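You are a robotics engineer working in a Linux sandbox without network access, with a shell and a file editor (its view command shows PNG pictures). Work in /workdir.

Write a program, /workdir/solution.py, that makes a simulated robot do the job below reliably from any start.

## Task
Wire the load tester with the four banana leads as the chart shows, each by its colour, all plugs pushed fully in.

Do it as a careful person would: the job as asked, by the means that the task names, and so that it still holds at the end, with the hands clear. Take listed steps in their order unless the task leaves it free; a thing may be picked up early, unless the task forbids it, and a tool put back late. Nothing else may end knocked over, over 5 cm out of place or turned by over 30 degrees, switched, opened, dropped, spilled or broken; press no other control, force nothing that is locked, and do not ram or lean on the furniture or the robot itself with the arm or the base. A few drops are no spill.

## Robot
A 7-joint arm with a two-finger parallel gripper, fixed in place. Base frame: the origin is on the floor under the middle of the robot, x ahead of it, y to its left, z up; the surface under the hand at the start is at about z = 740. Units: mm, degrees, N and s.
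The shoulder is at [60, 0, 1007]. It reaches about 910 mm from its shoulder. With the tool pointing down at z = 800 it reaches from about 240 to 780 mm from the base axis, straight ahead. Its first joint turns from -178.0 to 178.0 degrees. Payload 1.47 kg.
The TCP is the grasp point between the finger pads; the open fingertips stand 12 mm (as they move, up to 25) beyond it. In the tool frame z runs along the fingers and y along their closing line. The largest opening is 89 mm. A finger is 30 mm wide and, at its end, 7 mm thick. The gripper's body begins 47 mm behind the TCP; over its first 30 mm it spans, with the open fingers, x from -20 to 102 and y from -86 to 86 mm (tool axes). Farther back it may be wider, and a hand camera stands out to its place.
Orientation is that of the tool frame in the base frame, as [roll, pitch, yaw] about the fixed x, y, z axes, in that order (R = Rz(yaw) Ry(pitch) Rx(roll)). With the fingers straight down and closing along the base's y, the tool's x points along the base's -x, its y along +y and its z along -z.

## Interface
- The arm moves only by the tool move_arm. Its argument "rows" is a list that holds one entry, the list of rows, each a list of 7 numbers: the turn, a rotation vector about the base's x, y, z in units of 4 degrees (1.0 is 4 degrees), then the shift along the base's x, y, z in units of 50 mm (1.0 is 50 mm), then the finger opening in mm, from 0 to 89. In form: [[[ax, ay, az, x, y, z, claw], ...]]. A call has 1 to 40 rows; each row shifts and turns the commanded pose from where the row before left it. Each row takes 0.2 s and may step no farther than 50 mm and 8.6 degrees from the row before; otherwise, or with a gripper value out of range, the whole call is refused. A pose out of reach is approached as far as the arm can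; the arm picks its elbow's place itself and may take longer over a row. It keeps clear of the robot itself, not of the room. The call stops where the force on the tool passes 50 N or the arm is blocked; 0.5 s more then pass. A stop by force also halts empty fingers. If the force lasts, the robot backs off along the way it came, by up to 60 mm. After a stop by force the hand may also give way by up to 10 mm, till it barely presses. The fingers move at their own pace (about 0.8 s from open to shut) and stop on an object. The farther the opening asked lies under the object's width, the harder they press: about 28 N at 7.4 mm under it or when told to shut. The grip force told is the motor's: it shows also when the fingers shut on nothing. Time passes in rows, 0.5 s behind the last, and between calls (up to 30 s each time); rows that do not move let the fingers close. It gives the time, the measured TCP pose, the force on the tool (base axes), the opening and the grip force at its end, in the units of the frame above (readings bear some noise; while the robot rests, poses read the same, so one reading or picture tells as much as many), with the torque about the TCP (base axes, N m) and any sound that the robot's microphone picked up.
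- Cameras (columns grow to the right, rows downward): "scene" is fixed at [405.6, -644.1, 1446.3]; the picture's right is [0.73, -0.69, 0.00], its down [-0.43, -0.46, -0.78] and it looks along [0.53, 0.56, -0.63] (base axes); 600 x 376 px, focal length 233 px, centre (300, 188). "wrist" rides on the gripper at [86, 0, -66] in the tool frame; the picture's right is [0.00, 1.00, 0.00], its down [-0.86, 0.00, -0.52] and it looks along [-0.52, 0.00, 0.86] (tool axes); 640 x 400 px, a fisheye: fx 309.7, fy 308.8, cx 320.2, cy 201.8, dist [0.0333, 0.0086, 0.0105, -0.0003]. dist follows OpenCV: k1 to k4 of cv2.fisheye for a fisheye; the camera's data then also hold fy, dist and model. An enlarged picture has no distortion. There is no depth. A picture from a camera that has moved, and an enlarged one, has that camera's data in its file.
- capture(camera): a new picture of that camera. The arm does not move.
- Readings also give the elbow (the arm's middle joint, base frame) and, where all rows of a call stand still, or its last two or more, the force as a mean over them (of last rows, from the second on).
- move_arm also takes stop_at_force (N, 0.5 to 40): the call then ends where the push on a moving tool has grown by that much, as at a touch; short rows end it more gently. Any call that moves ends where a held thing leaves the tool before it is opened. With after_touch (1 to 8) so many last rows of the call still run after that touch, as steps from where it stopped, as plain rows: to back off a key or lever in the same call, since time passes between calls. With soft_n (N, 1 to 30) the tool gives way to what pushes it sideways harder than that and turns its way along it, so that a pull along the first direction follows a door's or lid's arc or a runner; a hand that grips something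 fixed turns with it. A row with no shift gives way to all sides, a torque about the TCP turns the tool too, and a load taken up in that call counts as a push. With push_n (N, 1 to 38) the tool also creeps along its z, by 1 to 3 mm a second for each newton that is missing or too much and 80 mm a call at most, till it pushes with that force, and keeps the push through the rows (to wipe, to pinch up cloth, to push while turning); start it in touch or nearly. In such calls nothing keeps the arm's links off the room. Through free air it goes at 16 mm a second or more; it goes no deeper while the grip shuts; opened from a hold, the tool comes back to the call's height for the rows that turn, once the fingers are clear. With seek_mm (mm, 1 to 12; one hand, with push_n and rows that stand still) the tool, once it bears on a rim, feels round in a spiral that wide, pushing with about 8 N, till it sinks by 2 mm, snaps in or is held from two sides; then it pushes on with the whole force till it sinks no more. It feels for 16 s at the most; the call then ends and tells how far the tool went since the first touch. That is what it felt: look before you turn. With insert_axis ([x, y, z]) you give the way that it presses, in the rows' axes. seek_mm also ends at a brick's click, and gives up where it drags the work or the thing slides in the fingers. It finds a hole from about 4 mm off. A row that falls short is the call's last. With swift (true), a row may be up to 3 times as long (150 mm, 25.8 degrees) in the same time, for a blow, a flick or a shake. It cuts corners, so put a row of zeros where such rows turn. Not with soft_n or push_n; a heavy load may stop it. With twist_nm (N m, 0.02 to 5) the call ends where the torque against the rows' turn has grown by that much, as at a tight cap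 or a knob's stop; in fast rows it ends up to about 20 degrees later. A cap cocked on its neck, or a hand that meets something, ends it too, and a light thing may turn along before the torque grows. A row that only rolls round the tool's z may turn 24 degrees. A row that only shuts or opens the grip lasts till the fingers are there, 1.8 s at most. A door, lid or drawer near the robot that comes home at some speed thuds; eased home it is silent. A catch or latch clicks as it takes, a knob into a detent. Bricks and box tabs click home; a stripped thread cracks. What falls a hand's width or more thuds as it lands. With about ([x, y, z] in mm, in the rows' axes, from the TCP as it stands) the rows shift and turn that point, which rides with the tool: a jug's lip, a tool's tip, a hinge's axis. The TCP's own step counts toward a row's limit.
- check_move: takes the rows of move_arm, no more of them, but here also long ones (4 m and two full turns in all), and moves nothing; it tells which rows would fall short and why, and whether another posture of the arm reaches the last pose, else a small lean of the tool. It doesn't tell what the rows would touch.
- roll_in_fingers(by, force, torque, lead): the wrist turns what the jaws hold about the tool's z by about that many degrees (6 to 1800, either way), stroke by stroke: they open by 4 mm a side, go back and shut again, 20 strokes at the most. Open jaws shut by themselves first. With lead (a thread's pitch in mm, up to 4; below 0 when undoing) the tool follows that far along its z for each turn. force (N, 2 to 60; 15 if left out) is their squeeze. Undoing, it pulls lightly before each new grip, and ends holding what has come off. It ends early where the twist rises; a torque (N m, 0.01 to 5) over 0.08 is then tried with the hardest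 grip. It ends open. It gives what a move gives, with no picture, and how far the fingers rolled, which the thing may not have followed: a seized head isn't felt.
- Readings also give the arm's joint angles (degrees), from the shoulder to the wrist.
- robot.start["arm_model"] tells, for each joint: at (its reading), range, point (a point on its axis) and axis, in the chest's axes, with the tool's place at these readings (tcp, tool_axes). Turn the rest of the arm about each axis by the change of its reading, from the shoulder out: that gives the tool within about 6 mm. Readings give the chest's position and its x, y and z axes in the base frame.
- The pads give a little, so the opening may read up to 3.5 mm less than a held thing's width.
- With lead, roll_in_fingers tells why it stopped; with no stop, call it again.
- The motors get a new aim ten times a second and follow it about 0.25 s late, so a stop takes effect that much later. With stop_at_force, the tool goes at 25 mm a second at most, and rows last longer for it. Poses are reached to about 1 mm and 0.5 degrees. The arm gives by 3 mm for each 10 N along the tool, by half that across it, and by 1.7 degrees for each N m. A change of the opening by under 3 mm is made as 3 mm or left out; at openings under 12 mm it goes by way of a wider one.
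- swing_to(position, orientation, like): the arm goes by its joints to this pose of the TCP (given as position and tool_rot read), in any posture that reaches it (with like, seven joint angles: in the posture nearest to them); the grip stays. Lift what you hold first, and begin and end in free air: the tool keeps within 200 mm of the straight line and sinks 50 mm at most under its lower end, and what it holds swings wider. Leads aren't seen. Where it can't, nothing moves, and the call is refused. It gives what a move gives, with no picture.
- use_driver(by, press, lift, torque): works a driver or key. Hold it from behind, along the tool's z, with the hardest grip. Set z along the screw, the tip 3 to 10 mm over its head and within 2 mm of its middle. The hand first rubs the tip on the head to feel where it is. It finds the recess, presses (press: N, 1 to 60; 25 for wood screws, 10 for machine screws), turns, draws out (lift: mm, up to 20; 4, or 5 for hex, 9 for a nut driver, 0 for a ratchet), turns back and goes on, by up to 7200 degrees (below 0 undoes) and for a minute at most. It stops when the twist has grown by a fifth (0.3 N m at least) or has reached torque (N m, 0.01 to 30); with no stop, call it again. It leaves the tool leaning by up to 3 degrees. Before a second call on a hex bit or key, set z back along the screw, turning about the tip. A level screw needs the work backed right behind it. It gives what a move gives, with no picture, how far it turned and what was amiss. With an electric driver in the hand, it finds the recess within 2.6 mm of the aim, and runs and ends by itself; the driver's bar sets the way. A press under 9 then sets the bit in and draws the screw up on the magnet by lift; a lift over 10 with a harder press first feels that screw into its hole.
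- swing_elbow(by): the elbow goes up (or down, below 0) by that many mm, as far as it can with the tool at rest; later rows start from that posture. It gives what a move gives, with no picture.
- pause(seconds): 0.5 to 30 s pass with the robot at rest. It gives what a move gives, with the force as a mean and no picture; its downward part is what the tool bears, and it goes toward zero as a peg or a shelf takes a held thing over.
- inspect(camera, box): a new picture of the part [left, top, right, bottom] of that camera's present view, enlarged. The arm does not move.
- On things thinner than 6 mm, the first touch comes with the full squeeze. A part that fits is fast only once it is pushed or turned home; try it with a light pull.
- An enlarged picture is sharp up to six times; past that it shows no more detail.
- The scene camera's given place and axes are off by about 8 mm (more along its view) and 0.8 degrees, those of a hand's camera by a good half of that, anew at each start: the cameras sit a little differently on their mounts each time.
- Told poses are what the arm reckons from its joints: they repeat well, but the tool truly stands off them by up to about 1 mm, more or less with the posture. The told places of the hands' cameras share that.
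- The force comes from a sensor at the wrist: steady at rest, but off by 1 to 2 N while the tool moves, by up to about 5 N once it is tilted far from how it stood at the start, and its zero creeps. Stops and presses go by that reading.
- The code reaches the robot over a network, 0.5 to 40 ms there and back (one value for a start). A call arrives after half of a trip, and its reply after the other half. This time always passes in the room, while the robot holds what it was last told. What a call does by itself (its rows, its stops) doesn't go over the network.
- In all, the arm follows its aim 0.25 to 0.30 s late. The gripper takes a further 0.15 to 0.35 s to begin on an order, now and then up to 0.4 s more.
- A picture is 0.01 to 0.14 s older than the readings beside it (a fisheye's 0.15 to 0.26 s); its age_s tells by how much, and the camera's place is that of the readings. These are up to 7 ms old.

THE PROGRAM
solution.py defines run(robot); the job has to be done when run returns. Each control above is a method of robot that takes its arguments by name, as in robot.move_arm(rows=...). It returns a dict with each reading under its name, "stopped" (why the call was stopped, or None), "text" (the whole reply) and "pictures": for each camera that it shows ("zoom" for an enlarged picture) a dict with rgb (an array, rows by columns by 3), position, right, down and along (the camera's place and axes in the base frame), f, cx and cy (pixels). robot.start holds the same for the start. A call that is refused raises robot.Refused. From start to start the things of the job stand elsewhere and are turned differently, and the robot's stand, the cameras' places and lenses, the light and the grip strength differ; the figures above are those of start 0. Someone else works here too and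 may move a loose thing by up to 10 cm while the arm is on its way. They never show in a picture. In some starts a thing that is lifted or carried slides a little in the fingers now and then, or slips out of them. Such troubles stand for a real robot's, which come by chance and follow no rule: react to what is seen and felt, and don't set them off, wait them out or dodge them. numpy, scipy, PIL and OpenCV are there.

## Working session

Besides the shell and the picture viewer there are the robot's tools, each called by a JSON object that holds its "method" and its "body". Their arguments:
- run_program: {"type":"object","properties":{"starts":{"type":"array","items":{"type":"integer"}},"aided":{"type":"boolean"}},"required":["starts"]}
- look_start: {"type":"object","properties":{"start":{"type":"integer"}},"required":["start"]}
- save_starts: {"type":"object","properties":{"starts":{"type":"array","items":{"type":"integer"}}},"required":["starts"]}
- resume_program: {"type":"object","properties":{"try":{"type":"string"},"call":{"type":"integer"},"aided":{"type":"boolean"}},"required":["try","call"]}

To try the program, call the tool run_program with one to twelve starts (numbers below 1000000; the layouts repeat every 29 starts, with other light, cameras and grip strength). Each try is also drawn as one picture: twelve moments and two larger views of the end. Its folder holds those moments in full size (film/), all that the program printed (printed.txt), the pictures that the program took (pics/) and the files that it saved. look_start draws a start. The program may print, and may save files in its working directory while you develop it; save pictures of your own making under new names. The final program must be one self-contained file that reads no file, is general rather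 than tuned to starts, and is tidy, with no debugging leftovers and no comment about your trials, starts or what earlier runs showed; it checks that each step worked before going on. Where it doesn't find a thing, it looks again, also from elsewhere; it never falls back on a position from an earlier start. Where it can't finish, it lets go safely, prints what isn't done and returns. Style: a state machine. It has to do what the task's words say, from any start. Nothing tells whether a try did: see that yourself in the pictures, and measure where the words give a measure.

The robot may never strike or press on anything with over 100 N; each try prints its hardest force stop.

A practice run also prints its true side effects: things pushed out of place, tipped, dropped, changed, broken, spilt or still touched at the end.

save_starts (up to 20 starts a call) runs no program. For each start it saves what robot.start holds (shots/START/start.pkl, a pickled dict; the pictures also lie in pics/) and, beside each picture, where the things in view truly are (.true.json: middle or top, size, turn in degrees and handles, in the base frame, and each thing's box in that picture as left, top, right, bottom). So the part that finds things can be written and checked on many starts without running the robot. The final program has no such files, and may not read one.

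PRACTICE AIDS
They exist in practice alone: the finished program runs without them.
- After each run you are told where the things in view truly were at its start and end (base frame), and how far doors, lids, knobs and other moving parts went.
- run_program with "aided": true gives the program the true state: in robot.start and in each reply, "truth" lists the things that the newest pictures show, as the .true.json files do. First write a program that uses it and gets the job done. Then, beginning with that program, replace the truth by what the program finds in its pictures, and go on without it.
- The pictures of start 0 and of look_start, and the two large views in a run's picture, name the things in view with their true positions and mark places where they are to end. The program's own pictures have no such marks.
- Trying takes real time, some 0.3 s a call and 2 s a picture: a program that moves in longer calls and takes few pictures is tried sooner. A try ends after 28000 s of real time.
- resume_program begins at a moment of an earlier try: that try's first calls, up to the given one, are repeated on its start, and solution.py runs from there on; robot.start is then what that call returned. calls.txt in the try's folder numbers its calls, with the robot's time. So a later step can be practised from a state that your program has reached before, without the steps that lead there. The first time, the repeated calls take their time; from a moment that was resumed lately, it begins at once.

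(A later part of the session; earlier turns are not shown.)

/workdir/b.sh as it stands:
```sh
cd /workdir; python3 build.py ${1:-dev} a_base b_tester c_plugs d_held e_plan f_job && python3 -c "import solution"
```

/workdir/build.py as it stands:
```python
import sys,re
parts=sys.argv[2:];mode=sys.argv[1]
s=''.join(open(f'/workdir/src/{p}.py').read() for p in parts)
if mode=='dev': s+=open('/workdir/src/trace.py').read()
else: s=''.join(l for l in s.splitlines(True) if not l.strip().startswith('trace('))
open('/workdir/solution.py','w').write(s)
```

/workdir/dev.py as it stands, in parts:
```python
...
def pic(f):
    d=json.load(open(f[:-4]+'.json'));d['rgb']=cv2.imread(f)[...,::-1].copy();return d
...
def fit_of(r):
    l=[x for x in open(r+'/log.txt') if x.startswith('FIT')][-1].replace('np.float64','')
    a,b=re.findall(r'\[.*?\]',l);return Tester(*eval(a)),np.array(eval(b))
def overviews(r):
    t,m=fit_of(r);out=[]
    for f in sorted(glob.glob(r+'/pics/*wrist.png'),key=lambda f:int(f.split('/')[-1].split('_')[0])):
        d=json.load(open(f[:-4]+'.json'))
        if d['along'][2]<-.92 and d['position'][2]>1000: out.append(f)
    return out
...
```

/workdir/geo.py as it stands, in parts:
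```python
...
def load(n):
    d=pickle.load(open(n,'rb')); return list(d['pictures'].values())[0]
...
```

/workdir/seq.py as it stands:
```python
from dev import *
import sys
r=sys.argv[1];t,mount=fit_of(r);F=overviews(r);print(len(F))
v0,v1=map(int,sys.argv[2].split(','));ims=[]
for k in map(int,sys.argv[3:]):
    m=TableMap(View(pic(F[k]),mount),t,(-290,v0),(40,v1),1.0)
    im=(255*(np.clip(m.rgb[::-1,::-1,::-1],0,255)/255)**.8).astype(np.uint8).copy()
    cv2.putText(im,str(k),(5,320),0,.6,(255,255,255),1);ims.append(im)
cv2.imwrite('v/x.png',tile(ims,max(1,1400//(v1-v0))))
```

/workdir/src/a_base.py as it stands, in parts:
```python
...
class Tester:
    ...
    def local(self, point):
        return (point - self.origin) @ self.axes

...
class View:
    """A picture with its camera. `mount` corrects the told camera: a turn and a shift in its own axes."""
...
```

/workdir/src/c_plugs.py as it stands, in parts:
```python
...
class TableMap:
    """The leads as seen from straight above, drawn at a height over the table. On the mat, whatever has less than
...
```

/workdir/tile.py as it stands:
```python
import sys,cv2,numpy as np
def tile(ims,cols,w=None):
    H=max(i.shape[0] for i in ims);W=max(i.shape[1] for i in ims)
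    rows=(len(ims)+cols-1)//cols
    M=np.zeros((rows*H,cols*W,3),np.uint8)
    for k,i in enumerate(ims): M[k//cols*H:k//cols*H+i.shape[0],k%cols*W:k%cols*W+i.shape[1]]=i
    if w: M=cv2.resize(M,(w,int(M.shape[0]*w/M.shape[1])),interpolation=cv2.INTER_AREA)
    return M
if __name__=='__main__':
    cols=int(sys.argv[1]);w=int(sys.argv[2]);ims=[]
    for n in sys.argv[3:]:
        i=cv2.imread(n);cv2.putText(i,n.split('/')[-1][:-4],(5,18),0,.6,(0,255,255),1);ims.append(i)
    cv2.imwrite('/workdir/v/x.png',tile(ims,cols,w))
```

{"method": "resume_program", "body": {"try": "021_start13", "call": 206}}

```text
start 13: the program ran to its end; ended at 1005 s after 450 calls; force stops 0; side effects: none; picture: runs/022_start13/film.png
truly, at the start (base frame, mm): blue banana lead middle [264.0, 344.0, 745.0]; blue banana plug middle [295.0, 466.0, 746.0], turned 153.0 degrees; blue banana plug middle [342.0, 442.0, 746.0], turned 152.0 degrees; red banana lead middle [325.0, 287.0, 744.0]; red banana plug middle [420.0, 359.0, 746.0], turned 116.0 degrees; red banana plug middle [451.0, 321.0, 746.0], turned 112.0 degrees; black banana lead middle [428.0, 156.0, 743.0]; black banana plug middle [499.0, 258.0, 746.0], turned 133.0 degrees; black banana plug middle [534.0, 220.0, 746.0], turned 133.0 degrees; yellow banana lead middle [561.0, 66.0, 743.0]; yellow banana plug middle [625.0, 174.0, 746.0], turned 137.0 degrees; yellow banana plug middle [663.0, 139.0, 746.0], turned 137.0 degrees; brass thumb nut middle [80.0, 469.0, 752.0], turned 135.0 degrees; orange terminal plug middle [134.0, 552.0, 759.0], turned 135.0 degrees; blue capacitor middle [175.0, 593.0, 772.0], turned 135.0 degrees; capacitor block middle [175.0, 593.0, 747.0], turned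 -45.0 degrees
truly, at the end (base frame, mm): blue banana lead middle [486.0, 258.0, 771.0]; blue banana plug middle [568.0, 286.0, 780.0], turned 135.0 degrees; blue banana plug middle [607.0, 247.0, 780.0], turned -45.0 degrees; red banana lead middle [416.0, 334.0, 766.0]; red banana plug middle [405.0, 449.0, 780.0], turned 135.0 degrees; red banana plug middle [445.0, 410.0, 780.0], turned 136.0 degrees; black banana lead middle [375.0, 330.0, 761.0]; black banana plug middle [363.0, 491.0, 780.0], turned 135.0 degrees; black banana plug middle [526.0, 328.0, 780.0], turned 135.0 degrees; yellow banana lead middle [504.0, 222.0, 768.0]; yellow banana plug middle [649.0, 205.0, 780.0], turned 135.0 degrees; yellow banana plug middle [487.0, 367.0, 780.0], turned 135.0 degrees; wiring chart middle [653.0, 476.0, 873.0], turned -45.0 degrees
All eight plugs are fully in.
```

```bash
cd /workdir && python3 sm.py runs/022_start13; python3 seq.py runs/022_start13 -270,270 0 4 8 11 14 -1
```

```text
--- 022_start13
red(-143,-19)92° @21.0 s-0.5 FAILED red 16.0 
red(-137,-19)98° @21.0 o22 sw(-1,24) s7.2 FAILED red 22.1 
bla(-92,-26)30° @30.0 s-0.2 SET DOWN -54 -10 0 
red(-160,14)89° sw(-20,12) s2.9 SET DOWN -170 45 0 
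red(-157,50)32° s-0.4 h[0.7 1.2 0]0.91 f2.7 snap >1 home 16.8 20 
red(-134,36)108° sw(-30,28) s-0.2 h[-3.1 1.2 -3]0.72 h[-0.9 -0.2 -0]0.84 f2.9 snap >2 home 17.2 24 
bla(-83,-6)9° @-24.0 o22 sw(-23,-18) s-0.7 SET DOWN -182 40 0 
bla(-96,-43)11° sw(-9,-18) s-0.5 h[6.4 1.2 1]0.89 f2.5 snap >4 home 17.0 22 RESYNC 
bla(-149,73)52° s-0.4 h[0.0 1.6 1]0.89 f2.7 snap >0 home 17.0 21 
yel(-49,-206)2° s-0.6 h[-1.0 1.2 1]0.92 f0.9 snap >7 home 17.2 23 
yel(-46,-259)5° s-0.5 h[1.0 1.2 1]0.86 f2.8 snap >3 home 17.0 19 PRESS width 7.7 >6 short 17.0 37 PRESS width 8.0 >7 short 17.1 34 
seats 0:-0.5/-1.0 1:-1.0/0.25 2:0.75/-0.25 3:-0.5/0.5 4:0.75/-0.5 5:-0.25/0.75 6:2.0/1.5 7:1.25/2.25 6:1.5/1.0 7:1.25/1.0 7:1.5/1.25
17
```

View /workdir/v/x.png

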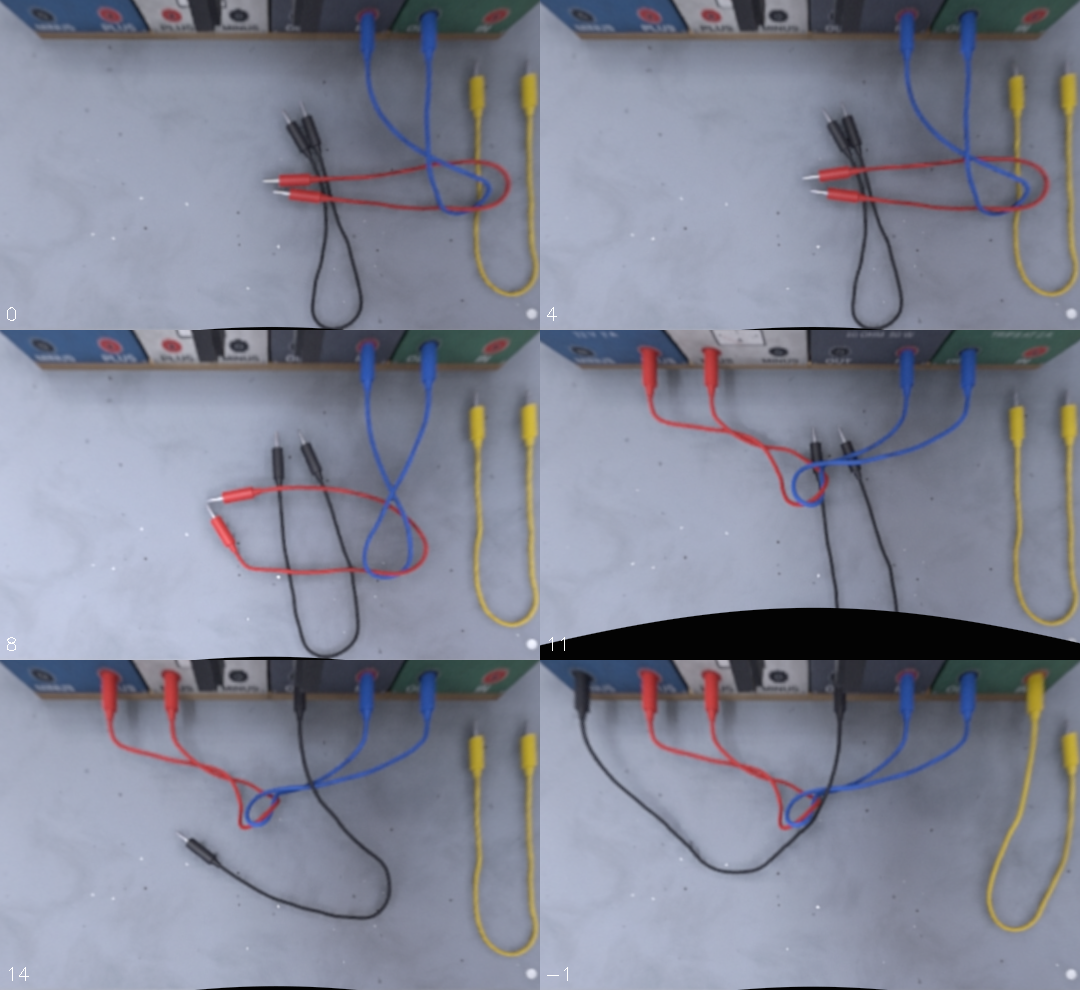

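```bash
cd /workdir && sh b.sh && cp solution.py solution_023.py
```

```text
(no output)
```

{"method": "run_program", "body": {"starts": [42,29,31,33,36,37,38,46]}}

```text
start 42: the program ran to its end; ended at 1248 s after 864 calls; force stops 0; side effects: none; picture: runs/023_start42/film.png
truly, at the start (base frame, mm): blue banana lead middle [264.0, 344.0, 745.0]; blue banana plug middle [295.0, 466.0, 746.0], turned 153.0 degrees; blue banana plug middle [342.0, 442.0, 746.0], turned 152.0 degrees; red banana lead middle [325.0, 287.0, 744.0]; red banana plug middle [420.0, 359.0, 746.0], turned 116.0 degrees; red banana plug middle [451.0, 321.0, 746.0], turned 112.0 degrees; black banana lead middle [428.0, 156.0, 743.0]; black banana plug middle [499.0, 258.0, 746.0], turned 133.0 degrees; black banana plug middle [534.0, 220.0, 746.0], turned 133.0 degrees; yellow banana lead middle [561.0, 66.0, 743.0]; yellow banana plug middle [625.0, 174.0, 746.0], turned 137.0 degrees; yellow banana plug middle [663.0, 139.0, 746.0], turned 137.0 degrees; red scrap tray middle [660.0, -47.0, 755.0], turned -45.0 degrees
truly, at the end (base frame, mm): blue banana lead middle [480.0, 257.0, 764.0]; blue banana plug middle [568.0, 286.0, 780.0], turned 135.0 degrees; blue banana plug middle [607.0, 247.0, 780.0], turned -46.0 degrees; red banana lead middle [389.0, 344.0, 764.0]; red banana plug middle [405.0, 449.0, 780.0], turned -45.0 degrees; red banana plug middle [445.0, 410.0, 780.0], turned -45.0 degrees; black banana lead middle [389.0, 329.0, 761.0]; black banana plug middle [363.0, 491.0, 780.0], turned 135.0 degrees; black banana plug middle [526.0, 328.0, 780.0], turned 135.0 degrees; yellow banana lead middle [506.0, 225.0, 765.0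]; yellow banana plug middle [649.0, 205.0, 780.0], turned 135.0 degrees; yellow banana plug middle [487.0, 367.0, 780.0], turned 135.0 degrees; wiring chart middle [653.0, 476.0, 873.0], turned -45.0 degrees
All eight plugs are fully in.

start 29: the program ran to its end; ended at 636 s after 423 calls; force stops 0; side effects: none; picture: runs/023_start29/film.png
truly, at the start (base frame, mm): blue banana lead middle [279.0, 287.0, 743.0]; blue banana plug middle [321.0, 405.0, 746.0], turned 148.0 degrees; blue banana plug middle [365.0, 377.0, 746.0], turned 148.0 degrees; red banana lead middle [370.0, 250.0, 743.0]; red banana plug middle [448.0, 348.0, 746.0], turned 130.0 degrees; red banana plug middle [481.0, 308.0, 746.0], turned 130.0 degrees; black banana lead middle [460.0, 151.0, 743.0]; black banana plug middle [516.0, 263.0, 746.0], turned 142.0 degrees; black banana plug middle [556.0, 231.0, 746.0], turned 142.0 degrees; yellow banana lead middle [547.0, 76.0, 743.0]; yellow banana plug middle [612.0, 183.0, 746.0], turned 137.0 degrees; yellow banana plug middle [650.0, 147.0, 746.0], turned 137.0 degrees
truly, at the end (base frame, mm): blue banana lead middle [543.0, 147.0, 772.0]; blue banana plug middle [604.0, 251.0, 780.0], turned 135.0 degrees; blue banana plug middle [642.0, 212.0, 780.0], turned -45.0 degrees; red banana lead middle [371.0, 313.0, 760.0]; red banana plug middle [441.0, 413.0, 780.0], turned 135.0 degrees; red banana plug middle [480.0, 374.0, 780.0], turned 135.0 degrees; black banana lead middle [404.0, 300.0, 764.0]; black banana plug middle [399.0, 456.0, 780.0], turned 135.0 degrees; black banana plug middle [561.0, 293.0, 780.0], turned 135.0 degrees; yellow banana lead middle [528.0, 176.0, 762.0];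 yellow banana plug middle [522.0, 332.0, 780.0], turned 135.0 degrees; yellow banana plug middle [685.0, 169.0, 780.0], turned 135.0 degrees; wiring chart middle [680.0, 451.0, 873.0], turned -45.0 degrees
All eight plugs are fully in.

start 31: the program ran to its end; ended at 646 s after 431 calls; force stops 0; side effects: none; picture: runs/023_start31/film.png
truly, at the start (base frame, mm): blue banana lead middle [51.0, 319.0, 743.0]; blue banana plug middle [84.0, 440.0, 746.0], turned 153.0 degrees; blue banana plug middle [130.0, 416.0, 746.0], turned 153.0 degrees; red banana lead middle [170.0, 394.0, 743.0]; red banana plug middle [152.0, 518.0, 746.0], turned 176.0 degrees; red banana plug middle [204.0, 514.0, 746.0], turned 176.0 degrees; black banana lead middle [308.0, 373.0, 743.0]; black banana plug middle [280.0, 495.0, 746.0], turned -179.0 degrees; black banana plug middle [332.0, 496.0, 746.0], turned -179.0 degrees; yellow banana lead middle [510.0, 397.0, 743.0]; yellow banana plug middle [475.0, 517.0, 746.0], turned -176.0 degrees; yellow banana plug middle [526.0, 521.0, 746.0], turned -176.0 degrees; blue capacitor middle [-145.0, 493.0, 772.0], turned 180.0 degrees; blue capacitor middle [-145.0, 553.0, 772.0], turned 180.0 degrees; orange terminal plug middle [-145.0, 435.0, 759.0], turned 180.0 degrees; capacitor block middle [-145.0, 493.0, 747.0], turned 0.0 degrees
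truly, at the end (base frame, mm): blue banana lead middle [412.0, 447.0, 767.0]; blue banana plug middle [350.0, 554.0, 780.0], turned -180.0 degrees; blue banana plug middle [405.0, 554.0, 780.0], turned -1.0 degrees; red banana lead middle [141.0, 434.0, 760.0]; red banana plug middle [120.0, 554.0, 780.0], turned 180.0 degrees; red banana plug middle [175.0, 554.0, 780.0], turned 180.0 degrees; black banana lead middle [174.0, 447.0, 764.0]; black banana plug middle [60.0, 554.0, 780.0], turned -180.0 degrees; black banana plug middle [290.0, 554.0, 780.0], turned 180.0 degrees; yellow banana lead middle [349.0, 465.0, 772.0]; yellow banana plug middle [465.0, 554.0, 780.0], turned 180.0 degrees; yellow banana plug middle [235.0, 554.0, 780.0], turned -180.0 degrees; wiring chart middle [269.0, 750.0, 873.0], turned 0.0 degrees
All eight plugs are fully in.

start 33: the program ran to its end; ended at 652 s after 444 calls; force stops 0; side effects: none; picture: runs/023_start33/film.png
truly, at the start (base frame, mm): blue banana lead middle [384.0, 2.0, 744.0]; blue banana plug middle [494.0, 63.0, 746.0], turned -58.0 degrees; blue banana plug middle [497.0, 23.0, 747.0], turned -84.0 degrees; red banana lead middle [344.0, -75.0, 744.0]; red banana plug middle [468.0, -102.0, 746.0], turned 69.0 degrees; red banana plug middle [444.0, -147.0, 746.0], turned 64.0 degrees; black banana lead middle [379.0, -256.0, 743.0]; black banana plug middle [497.0, -215.0, 746.0], turned 97.0 degrees; black banana plug middle [504.0, -267.0, 746.0], turned 97.0 degrees; yellow banana lead middle [366.0, -345.0, 743.0]; yellow banana plug middle [491.0, -337.0, 746.0], turned 82.0 degrees; yellow banana plug middle [484.0, -388.0, 746.0], turned 82.0 degrees; wiring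 chart middle [744.0, -156.0, 873.0], turned -90.0 degrees
truly, at the end (base frame, mm): blue banana lead middle [439.0, -271.0, 764.0]; blue banana plug middle [554.0, -249.0, 780.0], turned -90.0 degrees; blue banana plug middle [554.0, -304.0, 780.0], turned -90.0 degrees; red banana lead middle [434.0, -41.0, 760.0]; red banana plug middle [554.0, -19.0, 780.0], turned 90.0 degrees; red banana plug middle [554.0, -74.0, 780.0], turned 90.0 degrees; black banana lead middle [447.0, -74.0, 764.0]; black banana plug middle [554.0, 41.0, 780.0], turned 90.0 degrees; black banana plug middle [554.0, -189.0, 780.0], turned 90.0 degrees; yellow banana lead middle [447.0, -248.0, 766.0]; yellow banana plug middle [554.0, -134.0, 780.0], turned 90.0 degrees; yellow banana plug middle [554.0, -364.0, 780.0], turned 90.0 degrees; wiring chart middle [744.0, -156.0, 873.0], turned -90.0 degrees
All eight plugs are fully in.

start 36: the program ran to its end; ended at 649 s after 443 calls; force stops 0; side effects: none; picture: runs/023_start36/film.png
truly, at the start (base frame, mm): blue banana lead middle [345.0, 248.0, 743.0]; blue banana plug middle [387.0, 366.0, 746.0], turned 148.0 degrees; blue banana plug middle [431.0, 339.0, 746.0], turned 148.0 degrees; red banana lead middle [440.0, 217.0, 743.0]; red banana plug middle [507.0, 323.0, 746.0], turned 136.0 degrees; red banana plug middle [544.0, 286.0, 746.0], turned 136.0 degrees; black banana lead middle [532.0, 153.0, 743.0]; black banana plug middle [610.0, 250.0, 746.0], turned 129.0 degrees; black banana plug middle [643.0, 210.0, 746.0], turned 129.0 degrees; yellow banana lead middle [541.0, 44.0, 743.0]; yellow banana plug middle [642.0, 118.0, 746.0], turned 114.0 degrees; yellow banana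 plug middle [663.0, 70.0, 746.0], turned 114.0 degrees; brass thumb nut middle [186.0, 433.0, 752.0], turned 135.0 degrees; brass thumb nut middle [144.0, 476.0, 752.0], turned 135.0 degrees; orange terminal plug middle [240.0, 516.0, 759.0], turned 135.0 degrees; blue capacitor middle [281.0, 557.0, 772.0], turned 135.0 degrees
truly, at the end (base frame, mm): blue banana lead middle [652.0, 149.0, 772.0]; blue banana plug middle [674.0, 251.0, 780.0], turned 135.0 degrees; blue banana plug middle [713.0, 212.0, 780.0], turned -45.0 degrees; red banana lead middle [442.0, 313.0, 760.0]; red banana plug middle [512.0, 413.0, 780.0], turned 135.0 degrees; red banana plug middle [550.0, 374.0, 780.0], turned 135.0 degrees; black banana lead middle [474.0, 300.0, 764.0]; black banana plug middle [469.0, 456.0, 780.0], turned 135.0 degrees; black banana plug middle [632.0, 293.0, 780.0], turned 135.0 degrees; yellow banana lead middle [601.0, 174.0, 761.0]; yellow banana plug middle [593.0, 332.0, 780.0], turned 135.0 degrees; yellow banana plug middle [756.0, 169.0, 780.0], turned 135.0 degrees; wiring chart middle [748.0, 449.0, 873.0], turned -45.0 degrees
All eight plugs are fully in.

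start 37: the program ran to its end; ended at 1209 s after 785 calls; force stops 0; side effects: none; picture: runs/023_start37/film.png
truly, at the start (base frame, mm): blue banana lead middle [365.0, 198.0, 742.0]; blue banana plug middle [378.0, 322.0, 746.0], turned 162.0 degrees; blue banana plug middle [427.0, 306.0, 746.0], turned 162.0 degrees; red banana lead middle [420.0, 274.0, 746.0]; red banana plug middle [502.0, 365.0, 746.0], turned 128.0 degrees; red banana plug middle [534.0, 324.0, 746.0], turned 128.0 degrees; black banana lead middle [550.0, 131.0, 743.0]; black banana plug middle [617.0, 236.0, 746.0], turned 135.0 degrees; black banana plug middle [654.0, 199.0, 746.0], turned 135.0 degrees; yellow banana lead middle [594.0, 64.0, 743.0]; yellow banana plug middle [670.0, 163.0, 746.0], turned 130.0 degrees; yellow banana plug middle [704.0, 124.0, 746.0], turned 130.0 degrees
truly, at the end (base frame, mm): blue banana lead middle [596.0, 252.0, 774.0]; blue banana plug middle [674.0, 250.0, 780.0], turned 135.0 degrees; blue banana plug middle [713.0, 212.0, 780.0], turned -46.0 degrees; red banana lead middle [490.0, 330.0, 761.0]; red banana plug middle [551.0, 374.0, 780.0], turned 134.0 degrees; red banana plug middle [512.0, 413.0, 780.0], turned 135.0 degrees; black banana lead middle [477.0, 299.0, 760.0]; black banana plug middle [469.0, 456.0, 780.0], turned 135.0 degrees; black banana plug middle [632.0, 293.0, 780.0], turned 135.0 degrees; yellow banana lead middle [599.0, 176.0, 761.0]; yellow banana plug middle [593.0, 332.0, 780.0], turned 135.0 degrees; yellow banana plug middle [756.0, 169.0, 780.0], turned 135.0 degrees; wiring chart middle [751.0, 451.0, 873.0], turned -45.0 degrees
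All eight plugs are fully in.

start 38: the program ran to its end; ended at 642 s after 436 calls; force stops 0; side effects: none; picture: runs/023_start38/film.png
truly, at the start (base frame, mm): blue banana lead middle [322.0, 201.0, 741.0]; blue banana plug middle [386.0, 308.0, 746.0], turned 138.0 degrees; blue banana plug middle [428.0, 269.0, 746.0], turned 134.0 degrees; red banana lead middle [427.0, 236.0, 744.0]; red banana plug middle [482.0, 341.0, 746.0], turned 136.0 degrees; red banana plug middle [533.0, 314.0, 746.0], turned 135.0 degrees; black banana lead middle [515.0, 154.0, 743.0]; black banana plug middle [576.0, 263.0, 746.0], turned 139.0 degrees; black banana plug middle [615.0, 229.0, 746.0], turned 139.0 degrees; yellow banana lead middle [576.0, 88.0, 743.0]; yellow banana plug middle [673.0, 167.0, 746.0], turned 117.0 degrees; yellow banana plug middle [696.0, 121.0, 746.0], turned 117.0 degrees; blue capacitor middle [281.0, 557.0, 772.0], turned 135.0 degrees; brass thumb nut middle [186.0, 433.0, 752.0], turned 135.0 degrees; orange terminal plug middle [240.0, 516.0, 759.0], turned 135.0 degrees; blue capacitor middle [324.0, 600.0, 772.0], turned 135.0 degrees
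truly, at the end (base frame, mm): blue banana lead middle [591.0, 221.0, 771.0]; blue banana plug middle [674.0, 251.0, 780.0], turned 135.0 degrees; blue banana plug middle [713.0, 212.0, 780.0], turned -46.0 degrees; red banana lead middle [484.0, 316.0, 768.0]; red banana plug middle [512.0, 413.0, 780.0], turned 135.0 degrees; red banana plug middle [550.0, 374.0, 780.0], turned 135.0 degrees; black banana lead middle [490.0, 296.0, 762.0]; black banana plug middle [469.0, 456.0, 780.0], turned 135.0 degrees; black banana plug middle [632.0, 293.0, 780.0], turned 135.0 degrees; yellow banana lead middle [597.0, 177.0, 766.0]; yellow banana plug middle [593.0, 332.0, 780.0], turned 135.0 degrees; yellow banana plug middle [756.0, 169.0, 780.0], turned 135.0 degrees; wiring chart middle [749.0, 447.0, 873.0], turned -46.0 degrees
All eight plugs are fully in.

start 46: the program ran to its end; ended at 700 s after 465 calls; force stops 0; side effects: none; picture: runs/023_start46/film.png
truly, at the start (base frame, mm): blue banana lead middle [378.0, -97.0, 743.0]; blue banana plug middle [501.0, -75.0, 746.0], turned 88.0 degrees; blue banana plug middle [499.0, -127.0, 746.0], turned 88.0 degrees; red banana lead middle [384.0, -258.0, 743.0]; red banana plug middle [497.0, -199.0, 746.0], turned 106.0 degrees; red banana plug middle [507.0, -250.0, 746.0], turned 105.0 degrees; black banana lead middle [333.0, -368.0, 744.0]; black banana plug middle [443.0, -327.0, 746.0], turned -65.0 degrees; black banana plug middle [456.0, -375.0, 747.0], turned -98.0 degrees; yellow banana lead middle [372.0, -480.0, 743.0]; yellow banana plug middle [470.0, -403.0, 746.0], turned 116.0 degrees; yellow banana plug middle [493.0, -450.0, 746.0], turned 116.0 degrees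; red scrap tray middle [383.0, -650.0, 755.0], turned -90.0 degrees; orange relay middle [398.0, -785.0, 831.0], turned 90.0 degrees
truly, at the end (base frame, mm): blue banana lead middle [438.0, -377.0, 770.0]; blue banana plug middle [554.0, -349.0, 780.0], turned 90.0 degrees; blue banana plug middle [554.0, -404.0, 780.0], turned -90.0 degrees; red banana lead middle [434.0, -141.0, 761.0]; red banana plug middle [554.0, -119.0, 780.0], turned 90.0 degrees; red banana plug middle [554.0, -174.0, 780.0], turned 90.0 degrees; black banana lead middle [452.0, -177.0, 768.0]; black banana plug middle [554.0, -59.0, 780.0], turned -90.0 degrees; black banana plug middle [554.0, -289.0, 780.0], turned 90.0 degrees; yellow banana lead middle [448.0, -348.0, 761.0]; yellow banana plug middle [554.0, -234.0, 780.0], turned 90.0 degrees; yellow banana plug middle [554.0, -464.0, 780.0], turned 90.0 degrees; wiring chart middle [743.0, -243.0, 873.0], turned -90.0 degrees
All eight plugs are fully in.
```

```bash
cd /workdir && python3 sm.py runs/023_start42 runs/023_start37
```

```text
--- 023_start42
bla(-78,-58)-2° s-0.3 SET DOWN -95 -10 0 aside 
bla(-80,-110)-2° s-0.3 SET DOWN -95 -45 0 aside 
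blu(-75,233)18° s-0.2 h[-1.2 0.1 0]0.91 f0.6 snap >5 home 17.0 22 
blu(-56,171)29° s-0.1 h[-1.0 0.2 0]0.91 f1.0 snap >6 home 16.9 23 
red(-81,38)49° @5.0 s-0.1 SET DOWN -78 45 0 
red(-76,52)26° s-0.1 h[-1.1 0.3 0]0.93 f1.5 snap >1 home 17.1 20 
red(-19,41)-38° o40 s-1.3 h[-7.7 -0.1 2]0.86 SET DOWN -80 30 0 
red(-51,37)-26° o27 s-0.4 h[-0.2 0.2 0]0.84 f1.3 snap >2 home 17.1 20 
bla(-84,-10)8° sw(24,3) s0.0 SET DOWN -80 180 0 HOOKED HOOKED HOOKED HOOKED HOOKED 
bla(-66,-65)-37° o27 sw(-32,-11) s-0.4 h[-0.3 0.2 1]0.91 f1.4 snap >4 home 17.0 22 
bla(-18,153)21° @-44.0 sw(11,38) s12.4 FAILED black 19.1 
bla(-16,145)46° TOW None FAILED black 20.0 
bla(-16,145)46° TOW None FAILED black 20.0 
bla(-16,145)44° TOW None FAILED black 20.0 FAILED black 20.0 
bla(-16,143)40° TOW None FAILED black 20.0 
yel(-48,-206)2° s-0.2 h[-1.8 0.0 -0]0.93 f0.8 snap >7 home 17.1 19 
yel(-44,-260)6° s-0.2 h[-1.9 0.4 0]0.87 f0.9 snap >3 home 17.0 21 
bla(-17,146)49° TOW None FAILED black 19.6 
bla(-17,145)50° TOW None FAILED black 19.6 
bla(-17,145)49° TOW None FAILED black 19.6 
bla(-18,146)30° @-44.0 sw(5,40) s11.1 FAILED black 18.7 HOOKED HOOKED HOOKED HOOKED HOOKED HOOKED 
bla(-20,106)15° TOW@-155.0(-165,59) s-0.1 TOW width 2.4 [-199. 49.] FAILED black 2.4 
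bla(-64,104)19° sw(-18,15) s10.9 FAILED black 20.0 
bla(-60,85)9° sw(3,-20) s-0.4 FAILED black 0.0 
bla(-68,123)26° sw(-29,4) s11.0 FAILED black 19.6 
bla(-62,109)21° TOW@-145.0(-175,24) s-0.2 TOW width 3.3 [-203. 3.] FAILED black 3.3 
bla(-82,103)30° sw(9,33) s10.5 FAILED black 20.0 
bla(-81,102)36° sw(-29,-1) s7.9 FAILED black 20.0 
bla(-78,102)36° @-28.0 sw(-9,13) s3.1 SET DOWN -156 105 0 
bla(-89,107)5° @-15.0 sw(-1,8) s3.3 SET DOWN -144 125 0 
bla(-112,141)24° s0.0 h[-1.6 0.1 0]0.86 f1.1 snap >0 home 16.9 22 PRESS width 7.7 >2 short 18.4 35 
seats 0:0.5/0.0 1:0.0/0.5 2:1.25/0.75 3:0.5/1.25 2:0.5/0.25 3:0.25/0.25 4:0.5/0.25 5:-0.25/1.0 6:1.0/0.5 7:0.25/1.0
--- 023_start37
yel(-78,-198)-5° s-0.1 SET DOWN -95 -220 0 aside 
bla(-60,-58)1° s-0.0 SET DOWN -80 -10 0 aside 
yel(-73,-146)-5° s-0.2 SET DOWN -80 -185 0 aside 
bla(-59,-110)1° s0.2 SET DOWN -80 -45 0 aside 
blu(-169,174)27° sw(-4,7) s3.5 SET DOWN -170 180 0 
blu(-158,183)14° s0.1 h[-1.5 0.6 0]0.91 f1.0 snap >5 home 17.1 23 
blu(-153,130)41° sw(3,-3) s8.6 FAILED blue 20.0 
blu(-155,130)67° s-0.2 h[-0.5 0.6 1]0.93 f1.3 snap >6 home 17.0 22 
red(-66,62)56° @-44.0 sw(-13,9) s5.3 FAILED red 0.0 
red(-77,66)60° sw(12,21) s2.7 SET DOWN -125 50 0 
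red(-58,56)56° s0.1 h[-0.9 0.3 -0]0.93 f1.2 snap >1 home 16.9 22 
red(-121,86)25° s0.1 h[-1.5 0.2 -0]0.79 f0.7 snap >2 home 16.9 20 
bla(-67,-12)8° sw(24,3) s0.1 CARRYSTOP SET DOWN -95 165 0 HOOKED HOOKED HOOKED HOOKED 
bla(-64,-44)-28° sw(7,14) s-0.0 h[-1.3 0.5 -0]0.89 f1.0 snap >4 home 17.0 20 
bla(-42,66)2° @-15.0 s-0.0 CARRYSTOP SET DOWN -84 170 0 HOOKED HOOKED 
bla(-24,67)9° @-28.0 o25 sw(-17,16) s-0.0 SET DOWN -186 70 0 HOOKED 
bla(-107,83)36° sw(21,-9) s-0.2 CARRYSTOP SET DOWN -110 160 0 HOOKED HOOKED HOOKED 
bla(-72,128)37° TOW@-85.0(-139,76) s-0.0 TOW width 2.4 [-176. 54.] FAILED black 2.4 
bla(-108,104)40° sw(-8,-28) s7.9 FAILED black 20.0 
bla(-106,108)48° @-15.0 sw(43,-6) s1.0 TAUT CARRYSTOP SET DOWN -84 185 0 HOOKED HOOKED HOOKED HOOKED 
bla(-70,159)47° sw(16,35) s0.1 FAILED black 0.0 
yel(-69,-184)-3° s0.1 h[-1.7 0.5 -0]0.85 f1.0 snap >3 home 18.5 22 
yel(-84,-221)-54° o25 s0.1 h[-2.0 0.6 -0]0.92 f0.9 snap >7 home 16.8 21 
bla(-79,110)36° TOW@-75.0(-138,64) s0.1 TOW width 2.0 [-176. 42.] FAILED black 2.0 
bla(-118,91)38° sw(-20,25) s-0.1 h[-0.6 0.3 1]0.9 f0.9 snap >0 home 17.4 19 PRESS width 7.7 >1 short 17.7 37 PRESS width 7.9 >2 short 18.1 39 
seats 0:0.75/0.5 1:0.75/1.5 1:1.25/1.0 2:1.75/0.5 3:0.0/0.75 2:0.75/0.25 3:0.25/0.0 4:0.5/-0.25 5:-0.25/0.5 6:0.75/16.25 7:-0.25/0.25
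```

```bash
cd /workdir && python3 sm.py runs/023_start{29,31,33,36,38,46} | grep -v "h\[.*snap >. home [0-9.]* [0-9]* $"
```

```text
--- 023_start29
yel(-50,-193)2° s-0.2 SET DOWN -80 -220 0 aside 
yel(-52,-141)3° s-0.3 SET DOWN -80 -185 0 aside 
bla(-57,-68)7° s-0.1 SET DOWN -80 -50 -12 aside 
blu(-88,155)56° s-0.3 h[-0.7 0.5 0]0.9 f1.9 snap >6 home 16.9 21 RESYNC 
bla(-68,-50)-52° o34 s-0.9 h[1.7 0.6 1]0.91 f2.1 snap >4 home 17.2 21 RESYNC 
seats 0:0.75/0.25 1:0.25/1.25 2:0.75/0.0 3:0.0/1.25 4:0.5/0.0 5:-0.25/1.0 6:0.0/-1.0 7:-1.0/0.0
--- 023_start31
bla(-68,-70)0° s-0.3 SET DOWN -80 -45 0 aside 
blu(-115,138)63° sw(5,11) s2.6 SET DOWN -140 145 0 
yel(-37,-267)9° s-0.2 h[0.7 -0.1 0]0.87 f0.8 snap >3 home 17.2 21 PRESS width 7.6 >6 short 17.6 36 
seats 0:0.25/-0.25 1:-0.5/0.75 2:0.75/0.0 3:-0.5/1.0 4:0.75/0.5 5:0.25/1.25 6:1.25/0.75 7:0.25/1.75 6:1.25/1.25 7:0.5/0.5
--- 023_start33
bla(-66,-53)8° s-0.4 SET DOWN -80 -10 0 aside 
bla(-59,-105)8° s-0.2 SET DOWN -80 -45 0 aside 
yel(-93,-223)-38° s-0.5 h[-1.3 -0.3 1]0.9 f0.1 snap >7 home 16.8 21 PRESS width 7.6 >6 short 17.2 34 
seats 0:0.0/-0.25 1:-0.75/0.25 2:1.0/0.0 3:0.0/0.75 4:1.0/0.5 5:0.25/1.5 6:1.5/0.75 7:0.75/1.25 6:1.25/1.0 7:1.0/0.75
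--- 023_start36
bla(-55,-42)-6° s0.0 SET DOWN -80 -10 0 aside 
yel(-145,-207)-21° s-0.2 SET DOWN -155 -220 0 aside 
bla(-60,-94)-6° s-0.2 SET DOWN -80 -45 0 aside 
yel(-126,-158)-21° s-0.2 SET DOWN -140 -185 0 aside 
seats 0:0.25/-0.25 1:-0.5/0.75 2:0.75/0.25 3:0.0/1.0 4:1.0/0.25 5:0.0/1.5 6:0.5/0.25 7:0.0/0.75
--- 023_start38
yel(-86,-195)-18° s-0.1 SET DOWN -95 -220 0 aside 
yel(-69,-145)-18° s-0.2 SET DOWN -80 -185 0 aside 
bla(-66,-60)4° s-0.1 SET DOWN -80 -45 0 aside 
seats 0:0.25/-0.25 1:-0.5/0.75 2:0.75/0.0 3:-0.25/0.25 4:0.5/0.5 5:0.0/1.0 6:1.0/0.25 7:0.25/0.5
--- 023_start46
red(-57,12)15° s-0.2 SET DOWN -80 25 0 aside 
yel(-71,-187)26° s-0.2 SET DOWN -80 -220 0 aside 
bla(-122,-65)25° s-0.4 SET DOWN -95 -10 0 aside 
yel(-94,-140)26° sw(0,0) s-0.5 SET DOWN -110 -185 0 aside 
bla(-105,-115)-36° s-0.4 SET DOWN -95 -45 0 aside 
seats 0:1.0/0.5 1:0.25/1.0 2:1.0/0.0 3:0.0/1.25 4:1.0/0.25 5:0.0/1.25 6:1.0/-0.25 7:0.0/0.75
```

```bash
cd /workdir && cat > seq2.py <<'E'
from dev import *
import sys
r=sys.argv[1];t,mount=fit_of(r)
F=[f for f in overviews(r) if np.linalg.norm((t.local(np.array(json.load(open(f[:-4]+'.json'))['position']))[:2]-t.local(np.array(json.load(open(overviews(r)[0][:-4]+'.json'))['position']))[:2]))<10] if False else None
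O=overviews(r);P=[np.array(json.load(open(f[:-4]+'.json'))['position']) for f in O]
F=[f for f,p in zip(O,P) if np.linalg.norm(p-P[0])<10];print(len(F))
v0,v1=map(int,sys.argv[2].split(','));ims=[]
for k in map(int,sys.argv[3:]):
    m=TableMap(View(pic(F[k]),mount),t,(-290,v0),(40,v1),1.0)
    im=(255*(np.clip(m.rgb[::-1,::-1,::-1],0,255)/255)**.8).astype(np.uint8).copy()
    cv2.putText(im,str(k),(5,320),0,.6,(255,255,255),1);ims.append(im)
cv2.imwrite('v/x.png',tile(ims,max(1,1400//(v1-v0))))
E
python3 seq2.py runs/023_start42 -200,250 3 4 5 6 8 9 10 11 18 22 26 29; cp v/x.png v/x1.png; python3 seq2.py runs/023_start37 -200,250 0 4 6 7 8 11 12 13 14 16 19 24
```

```text
32
25
```

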